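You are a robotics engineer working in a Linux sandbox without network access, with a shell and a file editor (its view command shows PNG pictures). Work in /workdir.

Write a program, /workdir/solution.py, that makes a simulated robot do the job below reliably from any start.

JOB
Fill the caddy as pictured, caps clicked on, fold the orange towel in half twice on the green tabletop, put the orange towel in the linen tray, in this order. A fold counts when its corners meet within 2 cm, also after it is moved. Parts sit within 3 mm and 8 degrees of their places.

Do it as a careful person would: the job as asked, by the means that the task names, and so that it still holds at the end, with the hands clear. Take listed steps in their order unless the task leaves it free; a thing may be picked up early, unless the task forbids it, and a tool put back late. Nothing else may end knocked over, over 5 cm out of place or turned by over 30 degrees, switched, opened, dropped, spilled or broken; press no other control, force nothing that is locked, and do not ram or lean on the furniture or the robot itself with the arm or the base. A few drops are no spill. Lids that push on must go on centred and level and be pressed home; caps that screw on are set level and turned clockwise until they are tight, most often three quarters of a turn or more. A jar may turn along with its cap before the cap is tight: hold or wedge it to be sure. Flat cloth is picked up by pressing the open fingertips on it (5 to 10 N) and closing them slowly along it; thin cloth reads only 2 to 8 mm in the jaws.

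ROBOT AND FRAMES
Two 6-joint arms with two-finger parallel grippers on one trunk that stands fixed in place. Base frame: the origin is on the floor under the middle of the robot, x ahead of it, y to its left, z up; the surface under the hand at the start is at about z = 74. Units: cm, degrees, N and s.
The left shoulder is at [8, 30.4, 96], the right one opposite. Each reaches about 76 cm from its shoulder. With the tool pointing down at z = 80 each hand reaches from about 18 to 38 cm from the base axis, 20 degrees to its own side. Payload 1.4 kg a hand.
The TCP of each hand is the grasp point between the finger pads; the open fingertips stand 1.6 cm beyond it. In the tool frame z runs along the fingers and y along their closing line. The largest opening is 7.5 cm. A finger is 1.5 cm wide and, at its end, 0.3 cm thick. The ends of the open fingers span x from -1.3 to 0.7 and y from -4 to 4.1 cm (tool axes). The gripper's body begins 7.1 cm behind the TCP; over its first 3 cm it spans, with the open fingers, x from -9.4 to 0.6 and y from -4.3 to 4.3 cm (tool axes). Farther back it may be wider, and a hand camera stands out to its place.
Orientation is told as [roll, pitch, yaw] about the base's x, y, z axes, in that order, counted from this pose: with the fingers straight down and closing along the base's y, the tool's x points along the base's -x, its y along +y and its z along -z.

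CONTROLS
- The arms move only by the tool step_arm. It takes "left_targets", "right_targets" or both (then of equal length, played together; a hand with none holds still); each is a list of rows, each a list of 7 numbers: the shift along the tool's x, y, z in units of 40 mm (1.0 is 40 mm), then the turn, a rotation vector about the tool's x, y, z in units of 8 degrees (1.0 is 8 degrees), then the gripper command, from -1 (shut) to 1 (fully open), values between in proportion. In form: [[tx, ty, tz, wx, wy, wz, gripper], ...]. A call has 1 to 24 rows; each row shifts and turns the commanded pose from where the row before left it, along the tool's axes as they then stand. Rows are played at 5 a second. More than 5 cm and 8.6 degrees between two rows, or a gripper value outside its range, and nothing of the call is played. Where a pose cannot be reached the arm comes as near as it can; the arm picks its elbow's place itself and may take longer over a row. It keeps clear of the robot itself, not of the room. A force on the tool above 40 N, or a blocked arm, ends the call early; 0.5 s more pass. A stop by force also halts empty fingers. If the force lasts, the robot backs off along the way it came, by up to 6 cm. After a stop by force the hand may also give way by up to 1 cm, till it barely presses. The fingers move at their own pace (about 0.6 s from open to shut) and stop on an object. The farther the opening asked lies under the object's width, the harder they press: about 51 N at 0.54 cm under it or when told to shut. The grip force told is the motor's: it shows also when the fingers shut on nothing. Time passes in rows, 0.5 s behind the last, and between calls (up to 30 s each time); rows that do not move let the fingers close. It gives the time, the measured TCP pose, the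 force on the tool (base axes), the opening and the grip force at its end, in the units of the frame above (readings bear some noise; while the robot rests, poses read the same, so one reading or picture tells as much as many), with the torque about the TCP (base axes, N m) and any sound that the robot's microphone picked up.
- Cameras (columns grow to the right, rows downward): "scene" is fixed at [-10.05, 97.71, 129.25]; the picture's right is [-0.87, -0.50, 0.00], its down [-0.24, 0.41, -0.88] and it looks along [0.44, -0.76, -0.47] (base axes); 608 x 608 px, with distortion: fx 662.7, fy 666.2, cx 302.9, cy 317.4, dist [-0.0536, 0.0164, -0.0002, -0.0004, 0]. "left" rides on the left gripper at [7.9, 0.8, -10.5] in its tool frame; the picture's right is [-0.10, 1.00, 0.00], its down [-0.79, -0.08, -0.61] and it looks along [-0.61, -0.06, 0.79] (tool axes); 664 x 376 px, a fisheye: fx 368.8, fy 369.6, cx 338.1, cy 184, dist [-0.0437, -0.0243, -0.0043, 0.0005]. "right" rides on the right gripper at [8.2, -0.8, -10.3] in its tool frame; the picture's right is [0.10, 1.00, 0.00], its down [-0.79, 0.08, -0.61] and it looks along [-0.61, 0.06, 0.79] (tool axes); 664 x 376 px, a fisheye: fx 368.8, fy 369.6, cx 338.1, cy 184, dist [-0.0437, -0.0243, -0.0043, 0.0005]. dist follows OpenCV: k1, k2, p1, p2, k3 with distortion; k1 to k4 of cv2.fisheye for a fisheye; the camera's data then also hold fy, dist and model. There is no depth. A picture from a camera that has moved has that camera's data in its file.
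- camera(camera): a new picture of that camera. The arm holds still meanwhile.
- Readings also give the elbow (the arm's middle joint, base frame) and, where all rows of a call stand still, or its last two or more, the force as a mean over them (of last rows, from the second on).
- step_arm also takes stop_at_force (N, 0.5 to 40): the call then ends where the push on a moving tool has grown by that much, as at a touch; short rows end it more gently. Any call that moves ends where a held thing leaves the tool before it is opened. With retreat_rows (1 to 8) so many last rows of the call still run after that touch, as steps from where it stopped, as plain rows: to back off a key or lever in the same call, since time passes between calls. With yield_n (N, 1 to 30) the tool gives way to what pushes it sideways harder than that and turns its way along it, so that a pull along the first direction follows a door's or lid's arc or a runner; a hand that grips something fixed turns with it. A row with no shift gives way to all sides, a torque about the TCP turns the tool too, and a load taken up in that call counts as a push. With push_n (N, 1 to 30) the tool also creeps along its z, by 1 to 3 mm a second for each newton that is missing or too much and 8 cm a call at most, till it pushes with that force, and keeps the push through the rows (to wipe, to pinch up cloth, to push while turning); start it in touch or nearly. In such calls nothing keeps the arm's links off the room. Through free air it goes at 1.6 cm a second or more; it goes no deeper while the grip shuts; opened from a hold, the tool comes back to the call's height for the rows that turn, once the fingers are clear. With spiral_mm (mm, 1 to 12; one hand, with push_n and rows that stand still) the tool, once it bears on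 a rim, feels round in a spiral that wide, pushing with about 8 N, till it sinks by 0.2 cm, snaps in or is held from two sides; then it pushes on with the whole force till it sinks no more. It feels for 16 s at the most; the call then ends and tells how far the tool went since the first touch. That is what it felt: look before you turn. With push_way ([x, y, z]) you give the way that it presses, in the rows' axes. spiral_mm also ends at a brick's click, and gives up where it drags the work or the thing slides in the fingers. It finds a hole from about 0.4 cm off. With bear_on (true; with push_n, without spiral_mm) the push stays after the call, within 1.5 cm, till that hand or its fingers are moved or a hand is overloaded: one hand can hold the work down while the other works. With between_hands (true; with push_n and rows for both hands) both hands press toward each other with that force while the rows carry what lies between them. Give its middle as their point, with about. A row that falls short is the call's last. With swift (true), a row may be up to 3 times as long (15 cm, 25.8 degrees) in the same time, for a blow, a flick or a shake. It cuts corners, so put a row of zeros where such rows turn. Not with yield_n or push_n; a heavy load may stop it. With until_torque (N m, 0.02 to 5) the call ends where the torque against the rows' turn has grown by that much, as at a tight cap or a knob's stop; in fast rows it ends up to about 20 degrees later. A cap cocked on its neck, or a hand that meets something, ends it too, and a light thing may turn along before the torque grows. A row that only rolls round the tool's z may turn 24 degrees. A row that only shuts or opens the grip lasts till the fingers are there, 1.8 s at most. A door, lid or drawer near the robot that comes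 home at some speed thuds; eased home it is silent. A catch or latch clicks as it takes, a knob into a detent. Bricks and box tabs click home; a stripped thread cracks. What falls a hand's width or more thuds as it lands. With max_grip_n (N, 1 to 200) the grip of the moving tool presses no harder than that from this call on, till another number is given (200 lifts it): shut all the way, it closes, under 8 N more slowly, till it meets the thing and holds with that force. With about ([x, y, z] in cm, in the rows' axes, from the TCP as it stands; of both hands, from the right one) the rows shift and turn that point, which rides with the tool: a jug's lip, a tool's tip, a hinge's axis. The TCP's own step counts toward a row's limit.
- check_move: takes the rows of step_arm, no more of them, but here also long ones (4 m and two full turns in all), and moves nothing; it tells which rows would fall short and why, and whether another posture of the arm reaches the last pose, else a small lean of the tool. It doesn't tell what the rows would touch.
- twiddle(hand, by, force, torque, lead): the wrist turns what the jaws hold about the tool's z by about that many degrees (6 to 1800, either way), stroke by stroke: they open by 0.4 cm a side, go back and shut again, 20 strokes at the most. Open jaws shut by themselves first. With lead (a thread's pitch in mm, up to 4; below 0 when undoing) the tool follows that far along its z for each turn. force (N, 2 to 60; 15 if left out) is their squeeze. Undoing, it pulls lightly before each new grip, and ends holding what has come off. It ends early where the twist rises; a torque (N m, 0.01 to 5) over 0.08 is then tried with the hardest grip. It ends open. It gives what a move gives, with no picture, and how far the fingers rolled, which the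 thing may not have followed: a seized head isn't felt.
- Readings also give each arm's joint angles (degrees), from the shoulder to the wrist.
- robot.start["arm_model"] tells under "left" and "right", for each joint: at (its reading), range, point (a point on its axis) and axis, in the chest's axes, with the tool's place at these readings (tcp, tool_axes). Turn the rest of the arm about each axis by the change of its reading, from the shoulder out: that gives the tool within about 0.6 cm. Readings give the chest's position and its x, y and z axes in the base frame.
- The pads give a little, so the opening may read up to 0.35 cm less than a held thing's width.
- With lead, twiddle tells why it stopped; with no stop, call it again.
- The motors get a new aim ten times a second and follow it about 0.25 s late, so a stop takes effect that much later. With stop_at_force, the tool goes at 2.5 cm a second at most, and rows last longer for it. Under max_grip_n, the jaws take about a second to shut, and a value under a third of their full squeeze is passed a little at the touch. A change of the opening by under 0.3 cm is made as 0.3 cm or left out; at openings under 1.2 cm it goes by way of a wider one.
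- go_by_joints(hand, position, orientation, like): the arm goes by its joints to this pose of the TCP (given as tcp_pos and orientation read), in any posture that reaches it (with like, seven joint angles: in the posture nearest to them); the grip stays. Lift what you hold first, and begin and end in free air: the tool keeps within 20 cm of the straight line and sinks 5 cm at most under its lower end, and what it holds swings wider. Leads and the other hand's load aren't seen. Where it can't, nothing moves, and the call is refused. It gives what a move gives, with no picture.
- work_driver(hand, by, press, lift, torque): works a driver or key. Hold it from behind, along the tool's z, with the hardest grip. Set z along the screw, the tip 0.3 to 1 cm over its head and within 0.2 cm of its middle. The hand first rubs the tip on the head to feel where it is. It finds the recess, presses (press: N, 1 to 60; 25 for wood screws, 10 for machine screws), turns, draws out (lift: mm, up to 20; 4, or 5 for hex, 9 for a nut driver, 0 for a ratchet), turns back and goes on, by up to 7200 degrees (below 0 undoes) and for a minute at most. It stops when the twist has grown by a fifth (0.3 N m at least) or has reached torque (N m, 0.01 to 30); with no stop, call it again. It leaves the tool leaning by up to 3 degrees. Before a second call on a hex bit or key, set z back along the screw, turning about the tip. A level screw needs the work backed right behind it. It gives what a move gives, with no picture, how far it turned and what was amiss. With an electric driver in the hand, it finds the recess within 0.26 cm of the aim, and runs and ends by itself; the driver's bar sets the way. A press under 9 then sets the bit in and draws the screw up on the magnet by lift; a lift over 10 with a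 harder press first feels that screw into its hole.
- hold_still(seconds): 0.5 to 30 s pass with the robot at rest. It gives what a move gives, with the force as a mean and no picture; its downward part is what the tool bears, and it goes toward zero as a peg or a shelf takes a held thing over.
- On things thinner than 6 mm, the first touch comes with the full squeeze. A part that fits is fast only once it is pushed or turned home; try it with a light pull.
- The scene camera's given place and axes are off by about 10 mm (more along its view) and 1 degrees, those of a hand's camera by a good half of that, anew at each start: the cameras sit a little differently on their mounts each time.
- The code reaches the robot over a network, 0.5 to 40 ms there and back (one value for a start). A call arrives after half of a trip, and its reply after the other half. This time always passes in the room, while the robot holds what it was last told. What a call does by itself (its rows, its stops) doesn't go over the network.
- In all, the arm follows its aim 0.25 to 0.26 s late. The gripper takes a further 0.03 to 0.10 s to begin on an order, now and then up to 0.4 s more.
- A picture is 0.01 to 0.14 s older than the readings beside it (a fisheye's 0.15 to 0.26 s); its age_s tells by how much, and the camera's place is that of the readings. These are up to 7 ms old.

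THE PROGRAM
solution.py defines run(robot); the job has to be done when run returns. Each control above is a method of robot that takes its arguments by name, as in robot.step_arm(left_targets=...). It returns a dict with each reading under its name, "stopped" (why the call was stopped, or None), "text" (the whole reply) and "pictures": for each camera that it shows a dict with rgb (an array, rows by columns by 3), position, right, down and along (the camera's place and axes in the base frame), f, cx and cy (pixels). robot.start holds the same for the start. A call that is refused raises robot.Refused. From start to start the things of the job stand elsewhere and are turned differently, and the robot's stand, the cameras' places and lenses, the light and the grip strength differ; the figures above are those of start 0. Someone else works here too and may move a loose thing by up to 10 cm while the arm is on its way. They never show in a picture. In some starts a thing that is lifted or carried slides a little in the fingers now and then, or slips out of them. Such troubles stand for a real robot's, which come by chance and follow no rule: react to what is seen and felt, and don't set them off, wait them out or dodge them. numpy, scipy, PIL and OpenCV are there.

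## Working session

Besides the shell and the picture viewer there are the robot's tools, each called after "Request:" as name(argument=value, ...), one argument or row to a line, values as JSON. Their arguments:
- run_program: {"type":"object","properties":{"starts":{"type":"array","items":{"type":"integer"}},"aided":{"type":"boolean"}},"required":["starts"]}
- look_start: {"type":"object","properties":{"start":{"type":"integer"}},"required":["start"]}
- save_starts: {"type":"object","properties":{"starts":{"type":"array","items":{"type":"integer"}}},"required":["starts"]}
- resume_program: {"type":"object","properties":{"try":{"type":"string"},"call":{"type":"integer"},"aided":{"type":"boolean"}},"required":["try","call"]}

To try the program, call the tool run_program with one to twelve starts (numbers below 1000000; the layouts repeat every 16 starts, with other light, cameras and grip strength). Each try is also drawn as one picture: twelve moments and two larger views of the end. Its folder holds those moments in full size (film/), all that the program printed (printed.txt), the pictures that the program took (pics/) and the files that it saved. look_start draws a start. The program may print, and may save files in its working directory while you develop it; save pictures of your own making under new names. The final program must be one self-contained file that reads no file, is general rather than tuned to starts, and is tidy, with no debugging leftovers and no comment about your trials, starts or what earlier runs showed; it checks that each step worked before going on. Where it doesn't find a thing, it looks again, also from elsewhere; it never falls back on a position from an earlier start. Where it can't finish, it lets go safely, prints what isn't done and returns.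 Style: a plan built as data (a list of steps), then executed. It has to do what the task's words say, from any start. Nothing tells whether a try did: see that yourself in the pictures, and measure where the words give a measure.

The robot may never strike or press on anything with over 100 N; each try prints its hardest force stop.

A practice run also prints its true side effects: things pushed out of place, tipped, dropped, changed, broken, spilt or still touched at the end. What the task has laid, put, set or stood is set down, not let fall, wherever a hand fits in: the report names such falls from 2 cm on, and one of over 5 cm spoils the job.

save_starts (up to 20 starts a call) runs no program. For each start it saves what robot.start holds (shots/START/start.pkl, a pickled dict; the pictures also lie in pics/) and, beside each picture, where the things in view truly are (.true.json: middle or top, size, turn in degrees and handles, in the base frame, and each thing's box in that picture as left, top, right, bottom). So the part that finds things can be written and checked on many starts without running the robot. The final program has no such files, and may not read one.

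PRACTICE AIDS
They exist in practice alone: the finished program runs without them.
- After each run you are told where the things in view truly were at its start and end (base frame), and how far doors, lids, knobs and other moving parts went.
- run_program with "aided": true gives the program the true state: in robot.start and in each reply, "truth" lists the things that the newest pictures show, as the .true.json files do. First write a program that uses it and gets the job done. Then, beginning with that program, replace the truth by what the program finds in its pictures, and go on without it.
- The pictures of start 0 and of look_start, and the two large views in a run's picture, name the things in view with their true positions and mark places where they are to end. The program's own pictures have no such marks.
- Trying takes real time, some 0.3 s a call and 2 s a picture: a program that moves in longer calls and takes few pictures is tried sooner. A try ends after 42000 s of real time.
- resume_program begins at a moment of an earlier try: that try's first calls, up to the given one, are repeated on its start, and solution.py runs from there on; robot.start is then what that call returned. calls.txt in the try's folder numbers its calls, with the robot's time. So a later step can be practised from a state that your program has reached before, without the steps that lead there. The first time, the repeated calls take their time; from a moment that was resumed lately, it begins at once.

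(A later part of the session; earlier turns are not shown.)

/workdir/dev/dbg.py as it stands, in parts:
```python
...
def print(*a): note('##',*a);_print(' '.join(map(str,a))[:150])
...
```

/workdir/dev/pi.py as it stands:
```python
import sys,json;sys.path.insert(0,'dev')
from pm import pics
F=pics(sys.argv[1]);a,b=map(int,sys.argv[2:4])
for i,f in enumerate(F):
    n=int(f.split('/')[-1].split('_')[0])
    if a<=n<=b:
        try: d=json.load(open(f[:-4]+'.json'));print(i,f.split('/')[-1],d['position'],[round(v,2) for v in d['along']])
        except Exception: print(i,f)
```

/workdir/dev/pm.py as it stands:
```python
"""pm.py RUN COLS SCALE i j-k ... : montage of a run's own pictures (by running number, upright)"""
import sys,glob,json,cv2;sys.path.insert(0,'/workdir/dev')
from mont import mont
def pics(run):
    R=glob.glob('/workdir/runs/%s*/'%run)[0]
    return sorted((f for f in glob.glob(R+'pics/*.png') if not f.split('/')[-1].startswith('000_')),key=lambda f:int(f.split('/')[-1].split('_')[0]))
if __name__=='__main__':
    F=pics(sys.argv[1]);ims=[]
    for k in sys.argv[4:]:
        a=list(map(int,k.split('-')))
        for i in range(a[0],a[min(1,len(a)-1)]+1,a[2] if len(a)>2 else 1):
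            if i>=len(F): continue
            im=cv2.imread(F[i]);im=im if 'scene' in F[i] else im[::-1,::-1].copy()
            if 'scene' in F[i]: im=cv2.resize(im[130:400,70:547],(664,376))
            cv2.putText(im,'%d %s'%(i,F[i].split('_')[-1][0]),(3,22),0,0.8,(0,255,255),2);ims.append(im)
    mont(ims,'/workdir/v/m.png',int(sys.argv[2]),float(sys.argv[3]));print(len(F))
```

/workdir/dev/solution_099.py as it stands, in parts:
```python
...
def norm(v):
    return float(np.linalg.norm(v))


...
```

Request:
run_program(
  starts=[117,121,127,128,129,130,131,132,133,134,135,136],
)

```text
start 117: the program ran to its end; ended at 1184 s after 678 calls; force stops 0; side effects: none; picture: runs/099_start117/film.png
truly, at the start (base frame, cm): shampoo bottle middle [40.8, 48.7, 79.1], turned -102.0 degrees; shower gel bottle middle [39.7, 38.6, 79.1], turned -61.0 degrees; conditioner bottle middle [42.8, 18.5, 79.1], turned 176.0 degrees; tooth mug middle [32.6, 51.9, 77.5], turned 15.0 degrees; guest soap middle [33.6, 62.7, 75.1], turned -150.0 degrees; small nail brush middle [26.9, 22.4, 75.2], turned -50.0 degrees; shower coin middle [42.4, 28.9, 75.8], turned -113.0 degrees; blue bottle cap middle [49.3, 56.6, 75.0], turned 50.0 degrees; green bottle cap middle [35.4, 31.1, 75.0], turned 165.0 degrees; pink bottle cap middle [29.6, 39.9, 75.0], turned 172.0 degrees; orange towel middle [50.1, -6.4, 76.1], its own corners [[49.3, -0.8, 74.2], [58.5, -14.3, 74.3], [51.1, -19.2, 75.3], [43.6, 4.9, 74.3]], 26% lying open; green tabletop top [57.0, 4.0, 74.0], turned 90.0 degrees; kit basket top [39.9, -37.8, 74.4], turned -92.0 degrees; token holder middle [42.6, 28.8, 74.7], turned -113.0 degrees; shower caddy middle [55.0, 41.5, 75.7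], turned -90.0 degrees
truly, at the end (base frame, cm): shampoo bottle middle [58.1, 48.8, 79.9], turned -102.0 degrees; shower gel bottle middle [58.1, 42.5, 79.9], turned -62.0 degrees; conditioner bottle middle [58.3, 36.3, 79.9], turned -173.0 degrees; tooth mug middle [51.8, 49.2, 78.3], turned 9.0 degrees; guest soap middle [51.7, 43.1, 75.9], turned -89.0 degrees; small nail brush middle [51.8, 36.4, 76.1], turned 91.0 degrees; shower coin middle [58.3, 31.8, 76.1], turned -90.0 degrees; blue bottle cap middle [58.1, 48.8, 84.9], turned 70.0 degrees; green bottle cap middle [58.1, 42.5, 84.9], turned 179.0 degrees; pink bottle cap middle [58.3, 36.3, 84.9], turned 131.0 degrees; orange towel middle [39.1, -39.0, 75.7], its own corners [[26.8, -33.1, 74.7], [27.7, -32.5, 76.8], [26.5, -32.6, 75.7], [26.7, -33.6, 75.3]], 26% lying open; green tabletop top [57.0, 4.0, 74.0], turned 90.0 degrees; kit basket top [39.5, -38.2, 74.4], turned -92.0 degrees; linen tray middle [39.5, -38.2, 76.2], turned -92.0 degrees; token holder middle [42.0, 29.2, 74.7], turned -113.0 degrees; shower caddy middle [54.9, 41.5, 75.7], turned -89.0 degrees
soap: it does not show where it was
brush: it does not show where it was
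brush: it does not show where it was
brush: the fingers missed it
brush: the fingers missed it
brush: the fingers missed it
brush: the fingers missed it
brush: the fingers missed it
brush: the fingers missed it
brush: the fingers missed it
brush: the fingers missed it
brush: it does not show where it was
All done.

start 121: the program ran to its end; ended at 2483 s after 1304 calls; force stops 0; side effects: none; picture: runs/099_start121/film.png
truly, at the start (base frame, cm): shampoo bottle middle [40.2, 43.5, 79.1], turned 6.0 degrees; shower gel bottle middle [48.3, 29.9, 79.1], turned -89.0 degrees; conditioner bottle middle [35.6, 6.2, 79.1], turned -2.0 degrees; tooth mug middle [32.8, 23.7, 77.5], turned -169.0 degrees; guest soap middle [33.2, 34.1, 75.1], turned 139.0 degrees; small nail brush middle [60.2, 14.0, 75.2], turned -20.0 degrees; shower coin middle [41.4, 9.9, 75.8], turned -120.0 degrees; blue bottle cap middle [33.7, 46.8, 75.0], turned -160.0 degrees; green bottle cap middle [60.0, 48.8, 75.0], turned 14.0 degrees; pink bottle cap middle [41.3, 49.5, 75.0], turned -52.0 degrees; orange towel middle [52.8, -15.2, 76.1], its own corners [[53.4, -9.4, 74.2], [59.2, -24.7, 74.3], [51.0, -27.8, 75.4], [49.1, -2.6, 74.3]], 25% lying open; green tabletop top [62.0, -6.0, 74.0], turned 90.0 degrees; kit basket top [53.8, -43.5, 74.4], turned -77.0 degrees; token holder middle [41.6, 9.8, 74.7], turned -120.0 degrees; shower caddy middle [60.0, 31.5, 75.7], turned -90.0 degrees
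truly, at the end (base frame, cm): shampoo bottle middle [63.2, 38.7, 79.9], turned 7.0 degrees; shower gel bottle middle [63.2, 32.5, 79.9], turned -90.0 degrees; conditioner bottle middle [63.2, 26.3, 79.9], turned 22.0 degrees; tooth mug middle [56.8, 39.3, 78.3], turned -155.0 degrees; guest soap middle [56.7, 33.3, 75.9], turned 90.0 degrees; small nail brush middle [56.8, 26.5, 76.1], turned 90.0 degrees; shower coin middle [63.4, 21.9, 76.1], turned -89.0 degrees; blue bottle cap middle [63.2, 38.7, 84.9], turned 175.0 degrees; green bottle cap middle [63.2, 32.5, 84.9], turned 1.0 degrees; pink bottle cap middle [63.2, 26.3, 84.9], turned -73.0 degrees; orange towel middle [53.1, -44.1, 75.6], its own corners [[39.1, -40.8, 76.0], [39.5, -41.1, 75.5], [40.3, -40.3, 74.7], [40.3, -40.1, 76.7]], 26% lying open; green tabletop top [62.0, -6.0, 74.0], turned 90.0 degrees; kit basket top [53.7, -43.7, 74.4], turned -78.0 degrees; linen tray middle [53.7, -43.7, 76.2], turned -78.0 degrees; shower caddy middle [59.9, 31.5, 75.7], turned -90.0 degrees; token holder middle [41.5, 10.4, 74.7], turned -120.0 degrees
see that its corners meet: the towel's edges do not meet
spread the towel: the towel does not show
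spread the towel: the towel does not show
spread the towel: the right hand gets no hold of the towel
see that its corners meet: the towel's edges do not meet
All done.

start 127: the program ran to its end; ended at 1280 s after 714 calls; force stops 0; side effects: none; picture: runs/099_start127/film.png
truly, at the start (base frame, cm): shampoo bottle middle [39.3, 37.6, 79.1], turned -32.0 degrees; shower gel bottle middle [27.0, 47.1, 79.1], turned 113.0 degrees; conditioner bottle middle [40.3, 49.6, 79.1], turned -78.0 degrees; tooth mug middle [30.5, 37.0, 77.5], turned -167.0 degrees; guest soap middle [26.8, 3.6, 75.1], turned -59.0 degrees; small nail brush middle [25.6, 23.9, 75.2], turned -86.0 degrees; shower coin middle [37.3, 20.4, 75.8], turned -89.0 degrees; blue bottle cap middle [28.8, 12.5, 75.0], turned 46.0 degrees; green bottle cap middle [51.6, 3.2, 75.0], turned 12.0 degrees; pink bottle cap middle [36.2, 13.8, 75.0], turned 152.0 degrees; orange towel middle [44.2, -14.5, 76.1], its own corners [[42.1, -9.2, 74.2], [54.1, -20.2, 74.3], [48.1, -26.5, 75.5], [35.1, -5.1, 74.3]], 25% lying open; green tabletop top [52.0, -6.0, 74.0], turned 90.0 degrees; kit basket top [50.1, -52.0, 74.4], turned -100.0 degrees; token holder middle [37.5, 20.4, 74.7], turned -89.0 degrees; shower caddy middle [50.0, 31.5, 75.7], turned -90.0 degrees; leaflet middle [69.1, 22.9, 87.3], turned -87.0 degrees
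truly, at the end (base frame, cm): shampoo bottle middle [53.3, 38.7, 79.9], turned -29.0 degrees; shower gel bottle middle [53.2, 32.5, 79.9], turned 103.0 degrees; conditioner bottle middle [53.3, 26.3, 79.9], turned -99.0 degrees; tooth mug middle [46.9, 39.3, 78.3], turned -176.0 degrees; guest soap middle [46.8, 33.2, 75.9], turned 90.0 degrees; small nail brush middle [46.8, 26.5, 76.1], turned 90.0 degrees; shower coin middle [53.4, 21.9, 76.1], turned -90.0 degrees; blue bottle cap middle [53.3, 38.7, 84.9], turned 99.0 degrees; green bottle cap middle [53.2, 32.5, 84.9], turned 33.0 degrees; pink bottle cap middle [53.3, 26.3, 84.9], turned 171.0 degrees; orange towel middle [48.5, -52.1, 75.6], its own corners [[37.6, -43.7, 74.7], [38.2, -44.0, 77.1], [36.6, -44.5, 76.0], [37.1, -44.1, 75.6]], 26% lying open; green tabletop top [52.0, -6.0, 74.0], turned 90.0 degrees; shower caddy middle [49.9, 31.5, 75.7], turned -90.0 degrees; linen tray middle [49.5, -52.0, 76.2], turned -101.0 degrees; token holder middle [37.0, 20.6, 74.7], turned -89.0 degrees
All done.

start 128: the program ran to its end; ended at 2311 s after 1278 calls; force stops 0; side effects: none; picture: runs/099_start128/film.png
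truly, at the start (base frame, cm): shampoo bottle middle [19.2, 56.8, 79.1], turned -134.0 degrees; shower gel bottle middle [36.9, 20.3, 79.1], turned 151.0 degrees; conditioner bottle middle [21.8, 31.2, 79.1], turned 36.0 degrees; tooth mug middle [19.0, 41.0, 77.5], turned -3.0 degrees; guest soap middle [34.1, 50.4, 75.1], turned -88.0 degrees; small nail brush middle [27.1, 49.6, 75.2], turned 32.0 degrees; shower coin middle [28.3, 24.3, 75.8], turned -100.0 degrees; blue bottle cap middle [29.1, 12.2, 75.0], turned 49.0 degrees; green bottle cap middle [44.3, 18.5, 75.0], turned 83.0 degrees; pink bottle cap middle [27.5, 37.0, 75.0], turned 96.0 degrees; orange towel middle [40.3, -12.3, 76.0], its own corners [[39.9, -6.4, 74.2], [48.2, -20.5, 74.3], [40.5, -25.2, 75.0], [33.3, 2.5, 74.3]], 26% lying open; green tabletop top [47.0, -1.0, 74.0], turned 90.0 degrees; kit basket top [37.0, -36.2, 74.4], turned -98.0 degrees; linen tray middle [37.0, -36.2, 76.2], turned -98.0 degrees; token holder middle [28.5, 24.2, 74.7], turned -100.0 degrees; shower caddy middle [45.0, 36.5, 75.7], turned -90.0 degrees
truly, at the end (base frame, cm): shampoo bottle middle [48.3, 43.7, 79.9], turned -165.0 degrees; shower gel bottle middle [48.2, 37.5, 79.9], turned 169.0 degrees; conditioner bottle middle [48.4, 31.3, 79.9], turned -6.0 degrees; tooth mug middle [42.0, 44.2, 78.3], turned -13.0 degrees; guest soap middle [41.8, 38.3, 75.9], turned -90.0 degrees; small nail brush middle [41.9, 31.5, 76.1], turned 90.0 degrees; shower coin middle [48.4, 26.8, 76.1], turned -90.0 degrees; blue bottle cap middle [48.3, 43.7, 84.9], turned 110.0 degrees; green bottle cap middle [48.2, 37.5, 84.9], turned 103.0 degrees; pink bottle cap middle [48.4, 31.3, 84.9], turned 87.0 degrees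; orange towel middle [36.2, -36.6, 75.6], its own corners [[26.2, -27.2, 75.9], [24.9, -28.2, 75.1], [26.5, -27.6, 74.7], [26.2, -27.1, 76.8]], 27% lying open; green tabletop top [47.0, -1.0, 74.0], turned 90.0 degrees; kit basket top [36.8, -36.6, 74.4], turned -99.0 degrees; linen tray middle [36.8, -36.6, 76.2], turned -99.0 degrees; shower caddy middle [45.0, 36.5, 75.7], turned -90.0 degrees; token holder middle [28.5, 24.3, 74.7], turned -100.0 degrees
mug: it does not show in its place
mug: it does not show where it was
mug: it has been moved
see that its corners meet: the towel's edges do not meet
spread the towel: stopped in row 24 (left hand): the held thing left the tool; the commanded pose is now the measured one
see that its corners meet: the towel's edges do not meet
spread the towel: the right hand gets no hold of the towel
All done.

start 129: the program ran to its end; ended at 974 s after 555 calls; force stops 0; side effects: none; picture: runs/099_start129/film.png
truly, at the start (base frame, cm): shampoo bottle middle [27.8, 36.4, 79.1], turned -49.0 degrees; shower gel bottle middle [40.7, 53.6, 79.1], turned 42.0 degrees; conditioner bottle middle [29.3, 44.8, 79.1], turned -96.0 degrees; tooth mug middle [33.3, 10.8, 77.5], turned 109.0 degrees; guest soap middle [22.1, 43.4, 75.1], turned -174.0 degrees; small nail brush middle [29.1, 56.2, 75.2], turned 31.0 degrees; shower coin middle [32.6, 27.5, 75.8], turned -115.0 degrees; blue bottle cap middle [22.4, 11.2, 75.0], turned 5.0 degrees; green bottle cap middle [38.9, 43.5, 75.0], turned 108.0 degrees; pink bottle cap middle [54.0, 18.7, 75.0], turned -25.0 degrees; orange towel middle [41.3, -12.2, 76.1], its own corners [[37.8, -7.5, 74.2], [52.2, -15.1, 74.3], [48.3, -23.4, 74.8],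 [29.3, -4.9, 74.3]], 26% lying open; green tabletop top [52.0, -1.0, 74.0], turned 90.0 degrees; kit basket top [41.0, -38.6, 74.4], turned -108.0 degrees; token holder middle [32.8, 27.4, 74.7], turned -115.0 degrees; shower caddy middle [50.0, 36.5, 75.7], turned -90.0 degrees
truly, at the end (base frame, cm): shampoo bottle middle [53.3, 43.7, 79.9], turned -52.0 degrees; shower gel bottle middle [53.2, 37.5, 79.9], turned 32.0 degrees; conditioner bottle middle [53.3, 31.3, 79.9], turned -106.0 degrees; tooth mug middle [47.0, 44.3, 78.3], turned 138.0 degrees; guest soap middle [46.8, 38.3, 75.9], turned -90.0 degrees; small nail brush middle [46.8, 31.5, 76.1], turned 90.0 degrees; shower coin middle [53.4, 26.8, 76.1], turned -90.0 degrees; blue bottle cap middle [53.3, 43.7, 84.9], turned -23.0 degrees; green bottle cap middle [53.2, 37.5, 84.9], turned 108.0 degrees; pink bottle cap middle [53.3, 31.3, 84.9], turned -25.0 degrees; orange towel middle [41.0, -39.8, 75.7], its own corners [[31.6, -29.8, 75.4], [31.6, -29.9, 76.0], [32.0, -29.9, 77.0], [31.8, -29.5, 74.9]], 26% lying open; green tabletop top [52.0, -1.0, 74.0], turned 90.0 degrees; kit basket top [40.7, -38.7, 74.4], turned -110.0 degrees; linen tray middle [40.7, -38.7, 76.2], turned -110.0 degrees; token holder middle [32.4, 27.5, 74.7], turned -116.0 degrees; shower caddy middle [50.0, 36.5, 75.7], turned -90.0 degrees
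coin holder: stopped in row 8 (left hand): the held thing left the tool; the commanded pose is now the measured one
All done.

start 130: the program ran to its end; ended at 1759 s after 936 calls; force stops 0; side effects: none; picture: runs/099_start130/film.png
truly, at the start (base frame, cm): shampoo bottle middle [30.0, 36.7, 79.1], turned -24.0 degrees; shower gel bottle middle [41.6, -1.3, 79.1], turned 56.0 degrees; conditioner bottle middle [23.8, 22.1, 79.1], turned -7.0 degrees; tooth mug middle [32.0, 49.6, 77.5], turned -137.0 degrees; guest soap middle [34.2, 7.7, 75.1], turned 158.0 degrees; small nail brush middle [37.7, 32.1, 75.2], turned 124.0 degrees; shower coin middle [45.4, 11.8, 75.8], turned -110.0 degrees; blue bottle cap middle [33.5, 42.7, 75.0], turned -45.0 degrees; green bottle cap middle [35.9, 16.7, 75.0], turned -14.0 degrees; pink bottle cap middle [27.6, 28.6, 75.0], turned 55.0 degrees; orange towel middle [43.0, -15.5, 76.2], its own corners [[39.0, -11.4, 74.2], [54.1, -17.4, 74.3], [50.9, -25.7, 75.2], [30.7, -9.9, 74.3]], 25% lying open; green tabletop top [52.0, -11.0, 74.0], turned 90.0 degrees; kit basket top [50.5, -45.3, 74.4], turned -84.0 degrees; token holder middle [45.6, 11.7, 74.7], turned -110.0 degrees; shower caddy middle [50.0, 26.5, 75.7], turned -90.0 degrees; leaflet middle [70.8, 21.8, 87.3], turned -82.0 degrees
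truly, at the end (base frame, cm): shampoo bottle middle [53.3, 33.7, 79.9], turned -39.0 degrees; shower gel bottle middle [53.3, 27.5, 79.9], turned 138.0 degrees; conditioner bottle middle [53.3, 21.3, 79.9], turned -18.0 degrees; tooth mug middle [46.9, 34.3, 78.3], turned -152.0 degrees; guest soap middle [46.8, 28.3, 75.9], turned -90.0 degrees; small nail brush middle [46.8, 21.5, 76.1], turned 90.0 degrees; shower coin middle [53.2, 16.8, 76.1], turned -90.0 degrees; blue bottle cap middle [53.3, 33.7, 84.9], turned -4.0 degrees; green bottle cap middle [53.3, 27.5, 84.9], turned -3.0 degrees; pink bottle cap middle [53.3, 21.3, 84.9], turned 94.0 degrees; orange towel middle [50.2, -45.4, 75.6], its own corners [[37.7, -38.8, 75.2], [37.9, -38.9, 75.8], [38.9, -38.5, 76.6], [38.0, -38.6, 74.7]], 26% lying open; green tabletop top [52.0, -11.0, 74.0], turned 90.0 degrees; kit basket top [50.0, -45.6, 74.4], turned -85.0 degrees; linen tray middle [50.0, -45.6, 76.2], turned -85.0 degrees; shower caddy middle [50.0, 26.5, 75.7], turned -90.0 degrees; token holder middle [45.3, 12.0, 74.7], turned -110.0 degrees
see that it lies folded: the towel's edges do not meet
spread the towel: the right hand gets no hold of the towel
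All done.

start 131: the program ran to its end; ended at 2110 s after 1160 calls; force stops 0; side effects: none; picture: runs/099_start131/film.png
truly, at the start (base frame, cm): shampoo bottle middle [37.8, 28.3, 79.1], turned 106.0 degrees; shower gel bottle middle [30.6, 25.3, 79.1], turned -142.0 degrees; conditioner bottle middle [23.1, 5.9, 79.1], turned -79.0 degrees; tooth mug middle [50.5, 47.9, 77.5], turned 121.0 degrees; guest soap middle [30.7, 37.0, 75.1], turned -88.0 degrees; small nail brush middle [21.5, 41.3, 75.2], turned -54.0 degrees; shower coin middle [31.2, 18.1, 75.8], turned -92.0 degrees; blue bottle cap middle [21.6, 31.5, 75.0], turned -120.0 degrees; green bottle cap middle [22.4, 26.7, 75.0], turned 0.0 degrees; pink bottle cap middle [32.9, 11.2, 75.0], turned -81.0 degrees; orange towel middle [49.4, -18.9, 76.1], its own corners [[45.7, -14.4, 74.2], [60.3, -21.5, 74.3], [56.7, -29.7, 74.9], [37.4, -12.3, 74.3]], 25% lying open; green tabletop top [52.0, -11.0, 74.0], turned 90.0 degrees; kit basket top [37.1, -47.9, 74.4], turned -92.0 degrees; token holder middle [31.4, 18.1, 74.7], turned -92.0 degrees; shower caddy middle [50.0, 26.5, 75.7], turned -90.0 degrees; leaflet middle [69.6, 19.9, 87.3], turned -85.0 degrees
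truly, at the end (base frame, cm): shampoo bottle middle [53.3, 33.8, 79.9], turned 96.0 degrees; shower gel bottle middle [53.2, 27.5, 79.9], turned -135.0 degrees; conditioner bottle middle [53.3, 21.3, 79.9], turned -47.0 degrees; tooth mug middle [47.0, 34.3, 78.3], turned 110.0 degrees; guest soap middle [46.8, 28.2, 75.9], turned -89.0 degrees; small nail brush middle [46.8, 21.4, 76.1], turned -90.0 degrees; shower coin middle [53.4, 16.8, 76.1], turned -90.0 degrees; blue bottle cap middle [53.3, 33.8, 84.9], turned 103.0 degrees; green bottle cap middle [53.2, 27.5, 84.9], turned 105.0 degrees; pink bottle cap middle [53.3, 21.3, 84.9], turned -67.0 degrees; orange towel middle [36.0, -47.5, 75.6], its own corners [[24.9, -40.0, 74.7], [25.0, -40.6, 77.0], [24.1, -40.7, 76.0], [23.5, -40.7, 75.4]], 26% lying open; green tabletop top [52.0, -11.0, 74.0], turned 90.0 degrees; kit basket top [36.9, -47.8, 74.4], turned -93.0 degrees; linen tray middle [36.9, -47.8, 76.2], turned -93.0 degrees; token holder middle [30.8, 18.5, 74.7], turned -92.0 degrees; shower caddy middle [49.9, 26.5, 75.7], turned -90.0 degrees
brush: the arm did not follow
fold the towel once: the towel's edges do not meet
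spread the towel: the left hand cannot reach [46.8  0.  89.9]
All done.

start 132: the program ran to its end; ended at 996 s after 576 calls; force stops 0; side effects: none; picture: runs/099_start132/film.png
truly, at the start (base frame, cm): shampoo bottle middle [27.8, 17.7, 79.1], turned 49.0 degrees; shower gel bottle middle [33.2, 44.6, 79.1], turned -77.0 degrees; conditioner bottle middle [30.1, 26.5, 79.1], turned -146.0 degrees; tooth mug middle [29.7, 38.2, 77.5], turned -1.0 degrees; guest soap middle [31.7, 8.3, 75.1], turned 63.0 degrees; small nail brush middle [45.9, 48.0, 75.2], turned 119.0 degrees; shower coin middle [50.6, 10.3, 75.8], turned -77.0 degrees; blue bottle cap middle [47.5, 15.9, 75.0], turned -74.0 degrees; green bottle cap middle [40.4, 38.8, 75.0], turned 72.0 degrees; pink bottle cap middle [36.2, 20.1, 75.0], turned 7.0 degrees; orange towel middle [44.5, -6.0, 76.1], its own corners [[42.2, -0.8, 74.2], [54.1, -11.9, 74.3], [48.3, -18.4, 74.7], [35.1, 3.6, 74.3]], 25% lying open; green tabletop top [57.0, -6.0, 74.0], turned 90.0 degrees; kit basket top [50.6, -46.2, 74.4], turned -71.0 degrees; token holder middle [50.8, 10.3, 74.7], turned -77.0 degrees; shower caddy middle [55.0, 31.5, 75.7], turned -90.0 degrees
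truly, at the end (base frame, cm): shampoo bottle middle [58.2, 38.7, 79.9], turned 79.0 degrees; shower gel bottle middle [58.3, 32.5, 79.9], turned -96.0 degrees; conditioner bottle middle [58.3, 26.3, 79.9], turned -148.0 degrees; tooth mug middle [51.9, 39.3, 78.3], turned -10.0 degrees; guest soap middle [51.8, 33.2, 75.9], turned 90.0 degrees; small nail brush middle [51.8, 26.5, 76.1], turned -90.0 degrees; shower coin middle [58.3, 21.8, 76.1], turned -89.0 degrees; blue bottle cap middle [58.2, 38.7, 84.9], turned -52.0 degrees; green bottle cap middle [58.3, 32.5, 84.9], turned 61.0 degrees; pink bottle cap middle [58.3, 26.3, 84.9], turned 17.0 degrees; orange towel middle [50.3, -46.8, 75.6], its own corners [[36.9, -43.9, 75.7], [36.7, -44.1, 76.4], [37.4, -43.3, 76.8], [36.8, -43.9, 75.2]], 26% lying open; green tabletop top [57.0, -6.0, 74.0], turned 90.0 degrees; kit basket top [50.4, -46.5, 74.4], turned -72.0 degrees; linen tray middle [50.4, -46.5, 76.2], turned -72.0 degrees; shower caddy middle [54.9, 31.5, 75.7], turned -90.0 degrees
brush: stopped in row 3 (left hand): the held thing left the tool; the commanded pose is now the measured one
All done.

start 133: the program ran to its end; ended at 1061 s after 600 calls; force stops 0; side effects: none; picture: runs/099_start133/film.png
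truly, at the start (base frame, cm): shampoo bottle middle [40.8, 48.7, 79.1], turned -102.0 degrees; shower gel bottle middle [39.7, 38.6, 79.1], turned -61.0 degrees; conditioner bottle middle [42.8, 18.5, 79.1], turned 176.0 degrees; tooth mug middle [32.6, 51.9, 77.5], turned 15.0 degrees; guest soap middle [33.6, 62.7, 75.1], turned -150.0 degrees; small nail brush middle [26.9, 22.4, 75.2], turned -50.0 degrees; shower coin middle [42.4, 28.9, 75.8], turned -113.0 degrees; blue bottle cap middle [49.3, 56.6, 75.0], turned 50.0 degrees; green bottle cap middle [35.4, 31.1, 75.0], turned 165.0 degrees; pink bottle cap middle [29.6, 39.9, 75.0], turned 172.0 degrees; orange towel middle [50.1, -6.4, 76.1], its own corners [[49.3, -0.8, 74.2], [58.5, -14.3, 74.3], [51.1, -19.2, 75.3], [43.6, 4.9, 74.3]], 26% lying open; green tabletop top [57.0, 4.0, 74.0], turned 90.0 degrees; kit basket top [39.9, -37.8, 74.4], turned -92.0 degrees; token holder middle [42.6, 28.8, 74.7], turned -113.0 degrees; shower caddy middle [55.0, 41.5, 75.7], turned -90.0 degrees; linen tray middle [39.9, -37.8, 76.2], turned -92.0 degrees
truly, at the end (base frame, cm): shampoo bottle middle [58.2, 48.7, 79.9], turned -103.0 degrees; shower gel bottle middle [58.3, 42.5, 79.9], turned -64.0 degrees; conditioner bottle middle [58.3, 36.3, 79.9], turned -176.0 degrees; tooth mug middle [51.9, 49.3, 78.3], turned 6.0 degrees; guest soap middle [51.7, 43.2, 75.9], turned -89.0 degrees; small nail brush middle [51.8, 36.4, 76.1], turned 90.0 degrees; shower coin middle [58.4, 31.9, 76.1], turned -90.0 degrees; blue bottle cap middle [58.2, 48.7, 84.9], turned 70.0 degrees; green bottle cap middle [58.3, 42.5, 84.9], turned 175.0 degrees; pink bottle cap middle [58.3, 36.3, 84.9], turned 132.0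 degrees; orange towel middle [39.6, -37.7, 75.6], its own corners [[30.1, -29.4, 74.7], [28.6, -29.6, 76.8], [28.8, -28.3, 75.9], [28.3, -29.7, 75.3]], 27% lying open; green tabletop top [57.0, 4.0, 74.0], turned 90.0 degrees; kit basket top [39.7, -38.0, 74.4], turned -92.0 degrees; linen tray middle [39.7, -38.0, 76.2], turned -92.0 degrees; token holder middle [42.7, 29.2, 74.7], turned -113.0 degrees; shower caddy middle [54.9, 41.5, 75.7], turned -90.0 degrees
soap: it does not show where it was
All done.

start 134: the program ran to its end; ended at 1820 s after 970 calls; force stops 0; side effects: none; picture: runs/099_start134/film.png
truly, at the start (base frame, cm): shampoo bottle middle [24.6, 28.2, 79.1], turned 1.0 degrees; shower gel bottle middle [28.5, -0.4, 79.1], turned 148.0 degrees; conditioner bottle middle [34.4, 21.5, 79.1], turned 110.0 degrees; tooth mug middle [45.8, 37.9, 77.5], turned -63.0 degrees; guest soap middle [29.7, 37.9, 75.1], turned -67.0 degrees; small nail brush middle [25.7, 15.6, 75.2], turned -87.0 degrees; shower coin middle [27.2, 6.6, 75.8], turned -86.0 degrees; blue bottle cap middle [36.5, 13.9, 75.0], turned 55.0 degrees; green bottle cap middle [35.9, 33.3, 75.0], turned 33.0 degrees; pink bottle cap middle [44.9, 0.4, 75.0], turned 131.0 degrees; orange towel middle [48.7, -17.5, 76.1], its own corners [[46.1, -12.3, 74.2], [58.8, -22.5, 74.3], [53.4, -29.6, 75.1], [37.9, -8.0, 74.3]], 25% lying open; green tabletop top [52.0, -16.0, 74.0], turned 90.0 degrees; kit basket top [41.6, -56.8, 74.4], turned -77.0 degrees; token holder middle [27.4, 6.6, 74.7], turned -86.0 degrees; shower caddy middle [50.0, 21.5, 75.7], turned -90.0 degrees
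truly, at the end (base frame, cm): shampoo bottle middle [53.3, 28.7, 79.9], turned -29.0 degrees; shower gel bottle middle [53.3, 22.5, 79.9], turned 178.0 degrees; conditioner bottle middle [53.3, 16.3, 79.9], turned 117.0 degrees; tooth mug middle [47.0, 29.3, 78.3], turned -77.0 degrees; guest soap middle [46.8, 23.2, 75.9], turned 90.0 degrees; small nail brush middle [46.9, 16.5, 76.1], turned 90.0 degrees; shower coin middle [53.4, 11.8, 76.1], turned -90.0 degrees; blue bottle cap middle [53.3, 28.7, 84.9], turned 74.0 degrees; green bottle cap middle [53.3, 22.5, 84.9], turned 24.0 degrees; pink bottle cap middle [53.3, 16.3, 84.9], turned 140.0 degrees; orange towel middle [41.0, -57.1, 75.6], its own corners [[28.0, -52.6, 74.7], [28.3, -53.8, 76.7], [27.8, -53.6, 76.2], [27.4, -53.3, 75.7]], 27% lying open; green tabletop top [52.0, -16.0, 74.0], turned 90.0 degrees; kit basket top [41.6, -56.9, 74.4], turned -78.0 degrees; linen tray middle [41.6, -56.9, 76.2], turned -78.0 degrees; shower caddy middle [50.0, 21.5, 75.7], turned -90.0 degrees
All done.

start 135: the program ran to its end; ended at 1519 s after 849 calls; force stops 0; side effects: none; picture: runs/099_start135/film.png
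truly, at the start (base frame, cm): shampoo bottle middle [31.9, 37.2, 79.1], turned 161.0 degrees; shower gel bottle middle [33.5, 44.5, 79.1], turned -62.0 degrees; conditioner bottle middle [42.3, 34.4, 79.1], turned -65.0 degrees; tooth mug middle [36.8, 25.3, 77.5], turned 148.0 degrees; guest soap middle [44.3, 19.5, 75.1], turned 107.0 degrees; small nail brush middle [47.6, 43.2, 75.2], turned -40.0 degrees; shower coin middle [50.4, 5.8, 75.8], turned -66.0 degrees; blue bottle cap middle [35.0, 15.4, 75.0], turned -60.0 degrees; green bottle cap middle [50.1, 35.2, 75.0], turned 43.0 degrees; pink bottle cap middle [52.5, -0.1, 75.0], turned -100.0 degrees; orange towel middle [54.8, -13.9, 76.1], its own corners [[54.0, -8.1, 74.2], [63.0, -21.8, 74.3], [55.5, -26.9, 75.0], [47.4, -3.0, 74.3]], 25% lying open; green tabletop top [62.0, -11.0, 74.0], turned 90.0 degrees; kit basket top [47.6, -45.5, 74.4], turned -89.0 degrees; token holder middle [50.6, 5.9, 74.7], turned -66.0 degrees
truly, at the end (base frame, cm): shampoo bottle middle [63.1, 33.7, 79.9], turned 133.0 degrees; shower gel bottle middle [63.1, 27.6, 79.9], turned -80.0 degrees; conditioner bottle middle [63.2, 21.3, 79.9], turned -67.0 degrees; tooth mug middle [56.8, 34.3, 78.3], turned 159.0 degrees; guest soap middle [56.7, 28.2, 75.9], turned 90.0 degrees; small nail brush middle [56.8, 21.5, 76.1], turned -90.0 degrees; shower coin middle [63.4, 16.8, 76.1], turned -90.0 degrees; blue bottle cap middle [63.1, 33.7, 84.9], turned -40.0 degrees; green bottle cap middle [63.1, 27.6, 84.9], turned 42.0 degrees; pink bottle cap middle [63.2, 21.3, 84.9], turned -10.0 degrees; orange towel middle [47.1, -44.7, 75.6], its own corners [[36.3, -36.7, 76.6], [36.9, -36.3, 75.0], [35.5, -36.6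, 75.3], [35.6, -37.0, 76.3]], 26% lying open; green tabletop top [62.0, -11.0, 74.0], turned 90.0 degrees; kit basket top [47.5, -45.6, 74.4], turned -90.0 degrees; linen tray middle [47.5, -45.6, 76.2], turned -90.0 degrees; shower caddy middle [59.9, 26.5, 75.7], turned -89.0 degrees
coin: it does not show where it was
coin: it does not show where it was
coin: it does not show where it was
see that its corners meet: the towel's edges do not meet
All done.

start 136: the program ran to its end; ended at 2804 s after 1510 calls; force stops 0; side effects: none; picture: runs/099_start136/film.png
truly, at the start (base frame, cm): shampoo bottle middle [34.7, 7.2, 79.1], turned 124.0 degrees; shower gel bottle middle [23.1, 17.8, 79.1], turned 126.0 degrees; conditioner bottle middle [34.0, 28.7, 79.1], turned 167.0 degrees; tooth mug middle [28.6, 47.0, 77.5], turned 149.0 degrees; guest soap middle [29.9, 36.2, 75.1], turned -139.0 degrees; small nail brush middle [41.4, 33.9, 75.2], turned 108.0 degrees; shower coin middle [43.0, 13.2, 75.8], turned -114.0 degrees; blue bottle cap middle [43.4, 49.7, 75.0], turned 146.0 degrees; green bottle cap middle [37.0, 50.9, 75.0], turned -157.0 degrees; pink bottle cap middle [32.0, 15.8, 75.0], turned 144.0 degrees; orange towel middle [51.4, -10.7, 76.1], its own corners [[48.0, -6.0, 74.2], [62.2, -13.9, 74.3], [58.1, -21.9, 75.0], [38.0, -2.1, 74.3]], 25% lying open; green tabletop top [57.0, -6.0, 74.0], turned 90.0 degrees; kit basket top [49.3, -39.5, 74.4], turned -96.0 degrees; token holder middle [43.2, 13.1, 74.7], turned -114.0 degrees; shower caddy middle [55.0, 31.5, 75.7], turned -90.0 degrees
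truly, at the end (base frame, cm): shampoo bottle middle [58.2, 38.8, 79.9], turned 153.0 degrees; shower gel bottle middle [58.3, 32.6, 79.9], turned 146.0 degrees; conditioner bottle middle [58.3, 26.3, 79.9], turned 169.0 degrees; tooth mug middle [51.8, 39.3, 78.3], turned 128.0 degrees; guest soap middle [51.7, 33.3, 75.9], turned -89.0 degrees; small nail brush middle [51.8, 26.5, 76.1], turned -90.0 degrees; shower coin middle [58.2, 21.8, 76.1], turned -90.0 degrees; blue bottle cap middle [58.2, 38.8, 84.9], turned 114.0 degrees; green bottle cap middle [58.3, 32.6, 84.9], turned -177.0 degrees; pink bottle cap middle [58.3, 26.3, 84.9], turned 174.0 degrees; orange towel middle [48.3, -40.3, 75.6], its own corners [[36.3, -32.8, 76.0], [36.4, -32.8, 75.4], [37.4, -31.9, 74.7], [37.9, -32.5, 77.1]], 26% lying open; green tabletop top [57.0, -6.0, 74.0], turned 90.0 degrees; kit basket top [49.0, -39.5, 74.4], turned -98.0 degrees; linen tray middle [49.0, -39.5, 76.2], turned -98.0 degrees; shower caddy middle [54.9, 31.5, 75.7], turned -90.0 degrees; token holder middle [42.7, 13.7, 74.7], turned -114.0 degrees
brush: stopped in row 8 (left hand): the held thing left the tool; the commanded pose is now the measured one
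see that it lies folded: the towel's edges do not meet
spread the towel: the towel does not show
spread the towel: stopped in row 3 (left hand): the held thing left the tool; the commanded pose is now the measured one
see that its corners meet: the towel's edges do not meet
All done.
```

```bash
cd /workdir && python3 - <<'E'
import numpy as np
from scipy.spatial.distance import cdist
D={117:[[26.8, -33.1, 74.7], [27.7, -32.5, 76.8], [26.5, -32.6, 75.7], [26.7, -33.6, 75.3]],
121:[[39.1, -40.8, 76.0], [39.5, -41.1, 75.5], [40.3, -40.3, 74.7], [40.3, -40.1, 76.7]],
127:[[37.6, -43.7, 74.7], [38.2, -44.0, 77.1], [36.6, -44.5, 76.0], [37.1, -44.1, 75.6]],
128:[[26.2, -27.2, 75.9], [24.9, -28.2, 75.1], [26.5, -27.6, 74.7], [26.2, -27.1, 76.8]],
129:[[31.6, -29.8, 75.4], [31.6, -29.9, 76.0], [32.0, -29.9, 77.0], [31.8, -29.5, 74.9]],
130:[[37.7, -38.8, 75.2], [37.9, -38.9, 75.8], [38.9, -38.5, 76.6], [38.0, -38.6, 74.7]],
131:[[24.9, -40.0, 74.7], [25.0, -40.6, 77.0], [24.1, -40.7, 76.0], [23.5, -40.7, 75.4]],
132:[[36.9, -43.9, 75.7], [36.7, -44.1, 76.4], [37.4, -43.3, 76.8], [36.8, -43.9, 75.2]],
133:[[30.1, -29.4, 74.7], [28.6, -29.6, 76.8], [28.8, -28.3, 75.9], [28.3, -29.7, 75.3]],
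134:[[28.0, -52.6, 74.7], [28.3, -53.8, 76.7], [27.8, -53.6, 76.2], [27.4, -53.3, 75.7]],
135:[[36.3, -36.7, 76.6], [36.9, -36.3, 75.0], [35.5, -36.6, 75.3], [35.6, -37.0, 76.3]],
136:[[36.3, -32.8, 76.0], [36.4, -32.8, 75.4], [37.4, -31.9, 74.7], [37.9, -32.5, 77.1]]}
for k,c in D.items():
    c=np.array(c);print(k,'xy',cdist(c[:,:2],c[:,:2]).max().round(2),'3d',cdist(c,c).max().round(2),'adjacent 3d',np.linalg.norm(c-np.roll(c,-1,0),axis=1).round(1))
E
```

```text
117 xy 1.49 3d 2.36 adjacent 3d [2.4 1.6 1.1 0.8]
121 xy 1.39 3d 2.01 adjacent 3d [0.7 1.4 2.  1.6]
127 xy 1.68 3d 2.49 adjacent 3d [2.5 2.  0.8 1.1]
128 xy 1.71 3d 2.41 adjacent 3d [1.8 1.8 2.2 0.9]
129 xy 0.45 3d 2.15 adjacent 3d [0.6 1.1 2.1 0.6]
130 xy 1.24 3d 2.1 adjacent 3d [0.6 1.3 2.1 0.6]
131 xy 1.57 3d 2.38 adjacent 3d [2.4 1.3 0.8 1.7]
132 xy 1.06 3d 1.81 adjacent 3d [0.8 1.1 1.8 0.5]
133 xy 1.82 3d 2.59 adjacent 3d [2.6 1.6 1.6 1.9]
134 xy 1.24 3d 2.35 adjacent 3d [2.4 0.7 0.7 1.4]
135 xy 1.48 3d 1.97 adjacent 3d [1.8 1.5 1.1 0.8]
136 xy 1.63 3d 2.52 adjacent 3d [0.6 1.5 2.5 2. ]
```

View /workdir/runs/099_start117/film.png

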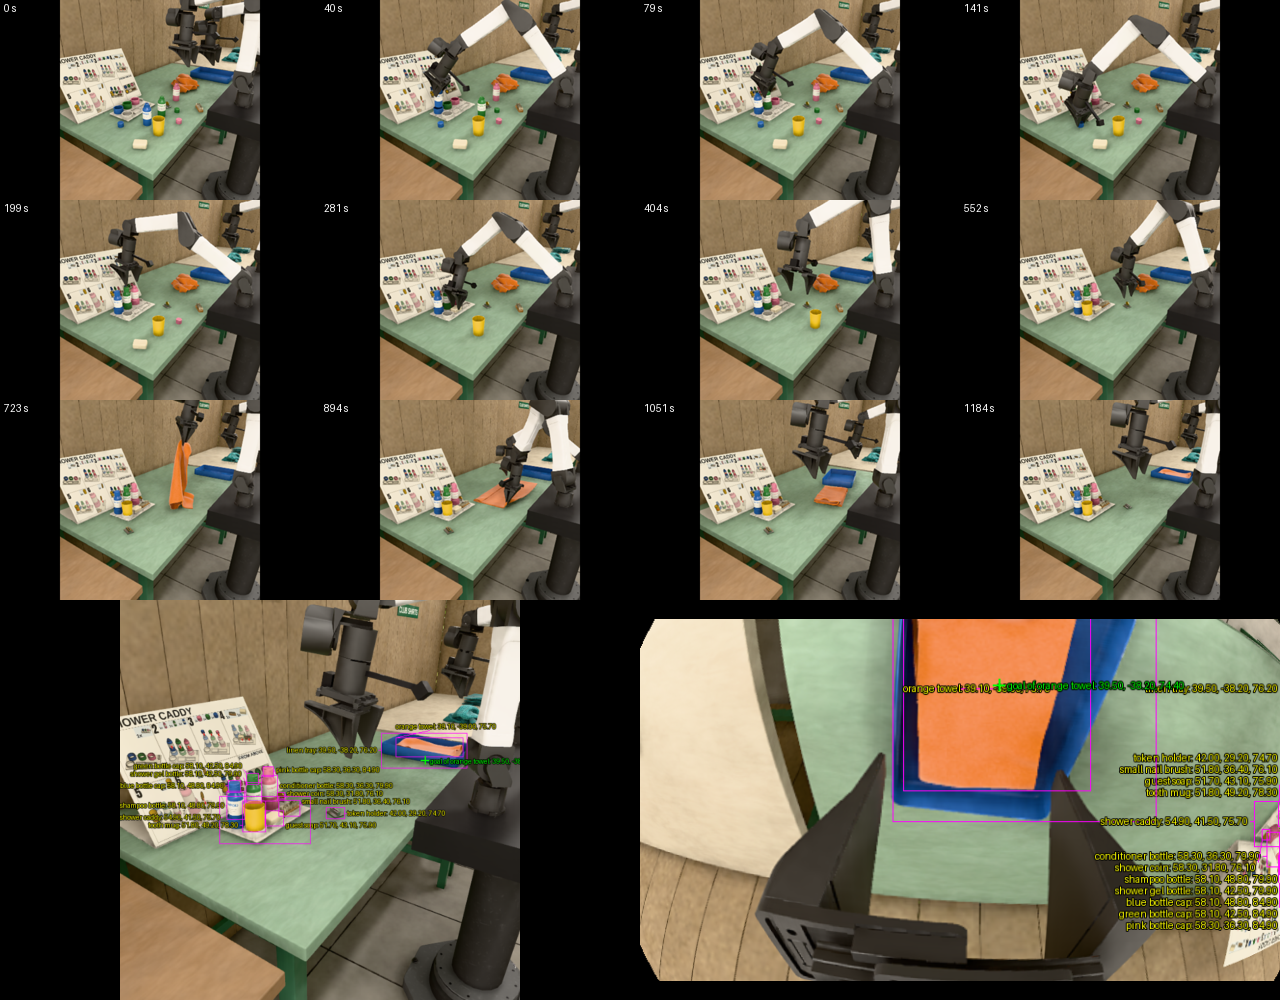

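```bash
cd /workdir && python3 dev/pi.py 099_start117 62 112 | cut -c1-120
```

```text
18 065_left.png [43.94, 42.43, 99.17] [0.74, -0.09, -0.67]
19 068_left.png [26.09, 22.44, 97.69] [0.77, -0.2, -0.61]
20 070_left.png [33.05, 22.1, 94.7] [0.77, -0.21, -0.6]
21 072_left.png [32.66, 21.89, 88.73] [0.77, -0.21, -0.6]
22 078_left.png [32.65, 21.71, 91.7] [0.77, -0.21, -0.6]
23 080_left.png [47.8, 37.91, 95.24] [0.79, -0.09, -0.61]
24 083_left.png [44.63, 37.72, 91.89] [0.86, -0.08, -0.5]
25 086_left.png [46.48, 37.94, 92.45] [0.79, -0.07, -0.61]
26 090_left.png [45.56, 36.89, 91.74] [0.86, -0.09, -0.5]
27 094_left.png [47.66, 37.54, 90.66] [0.78, -0.08, -0.62]
28 099_left.png [43.17, 36.66, 98.87] [0.75, -0.09, -0.66]
29 102_left.png [22.46, 60.5, 95.0] [0.88, -0.26, -0.41]
30 104_left.png [38.48, 59.22, 84.21] [0.87, -0.26, -0.42]
31 106_left.png [38.17, 59.08, 80.86] [0.86, -0.26, -0.43]
32 111_left.png [38.48, 59.22, 83.89] [0.87, -0.26, -0.43]
```

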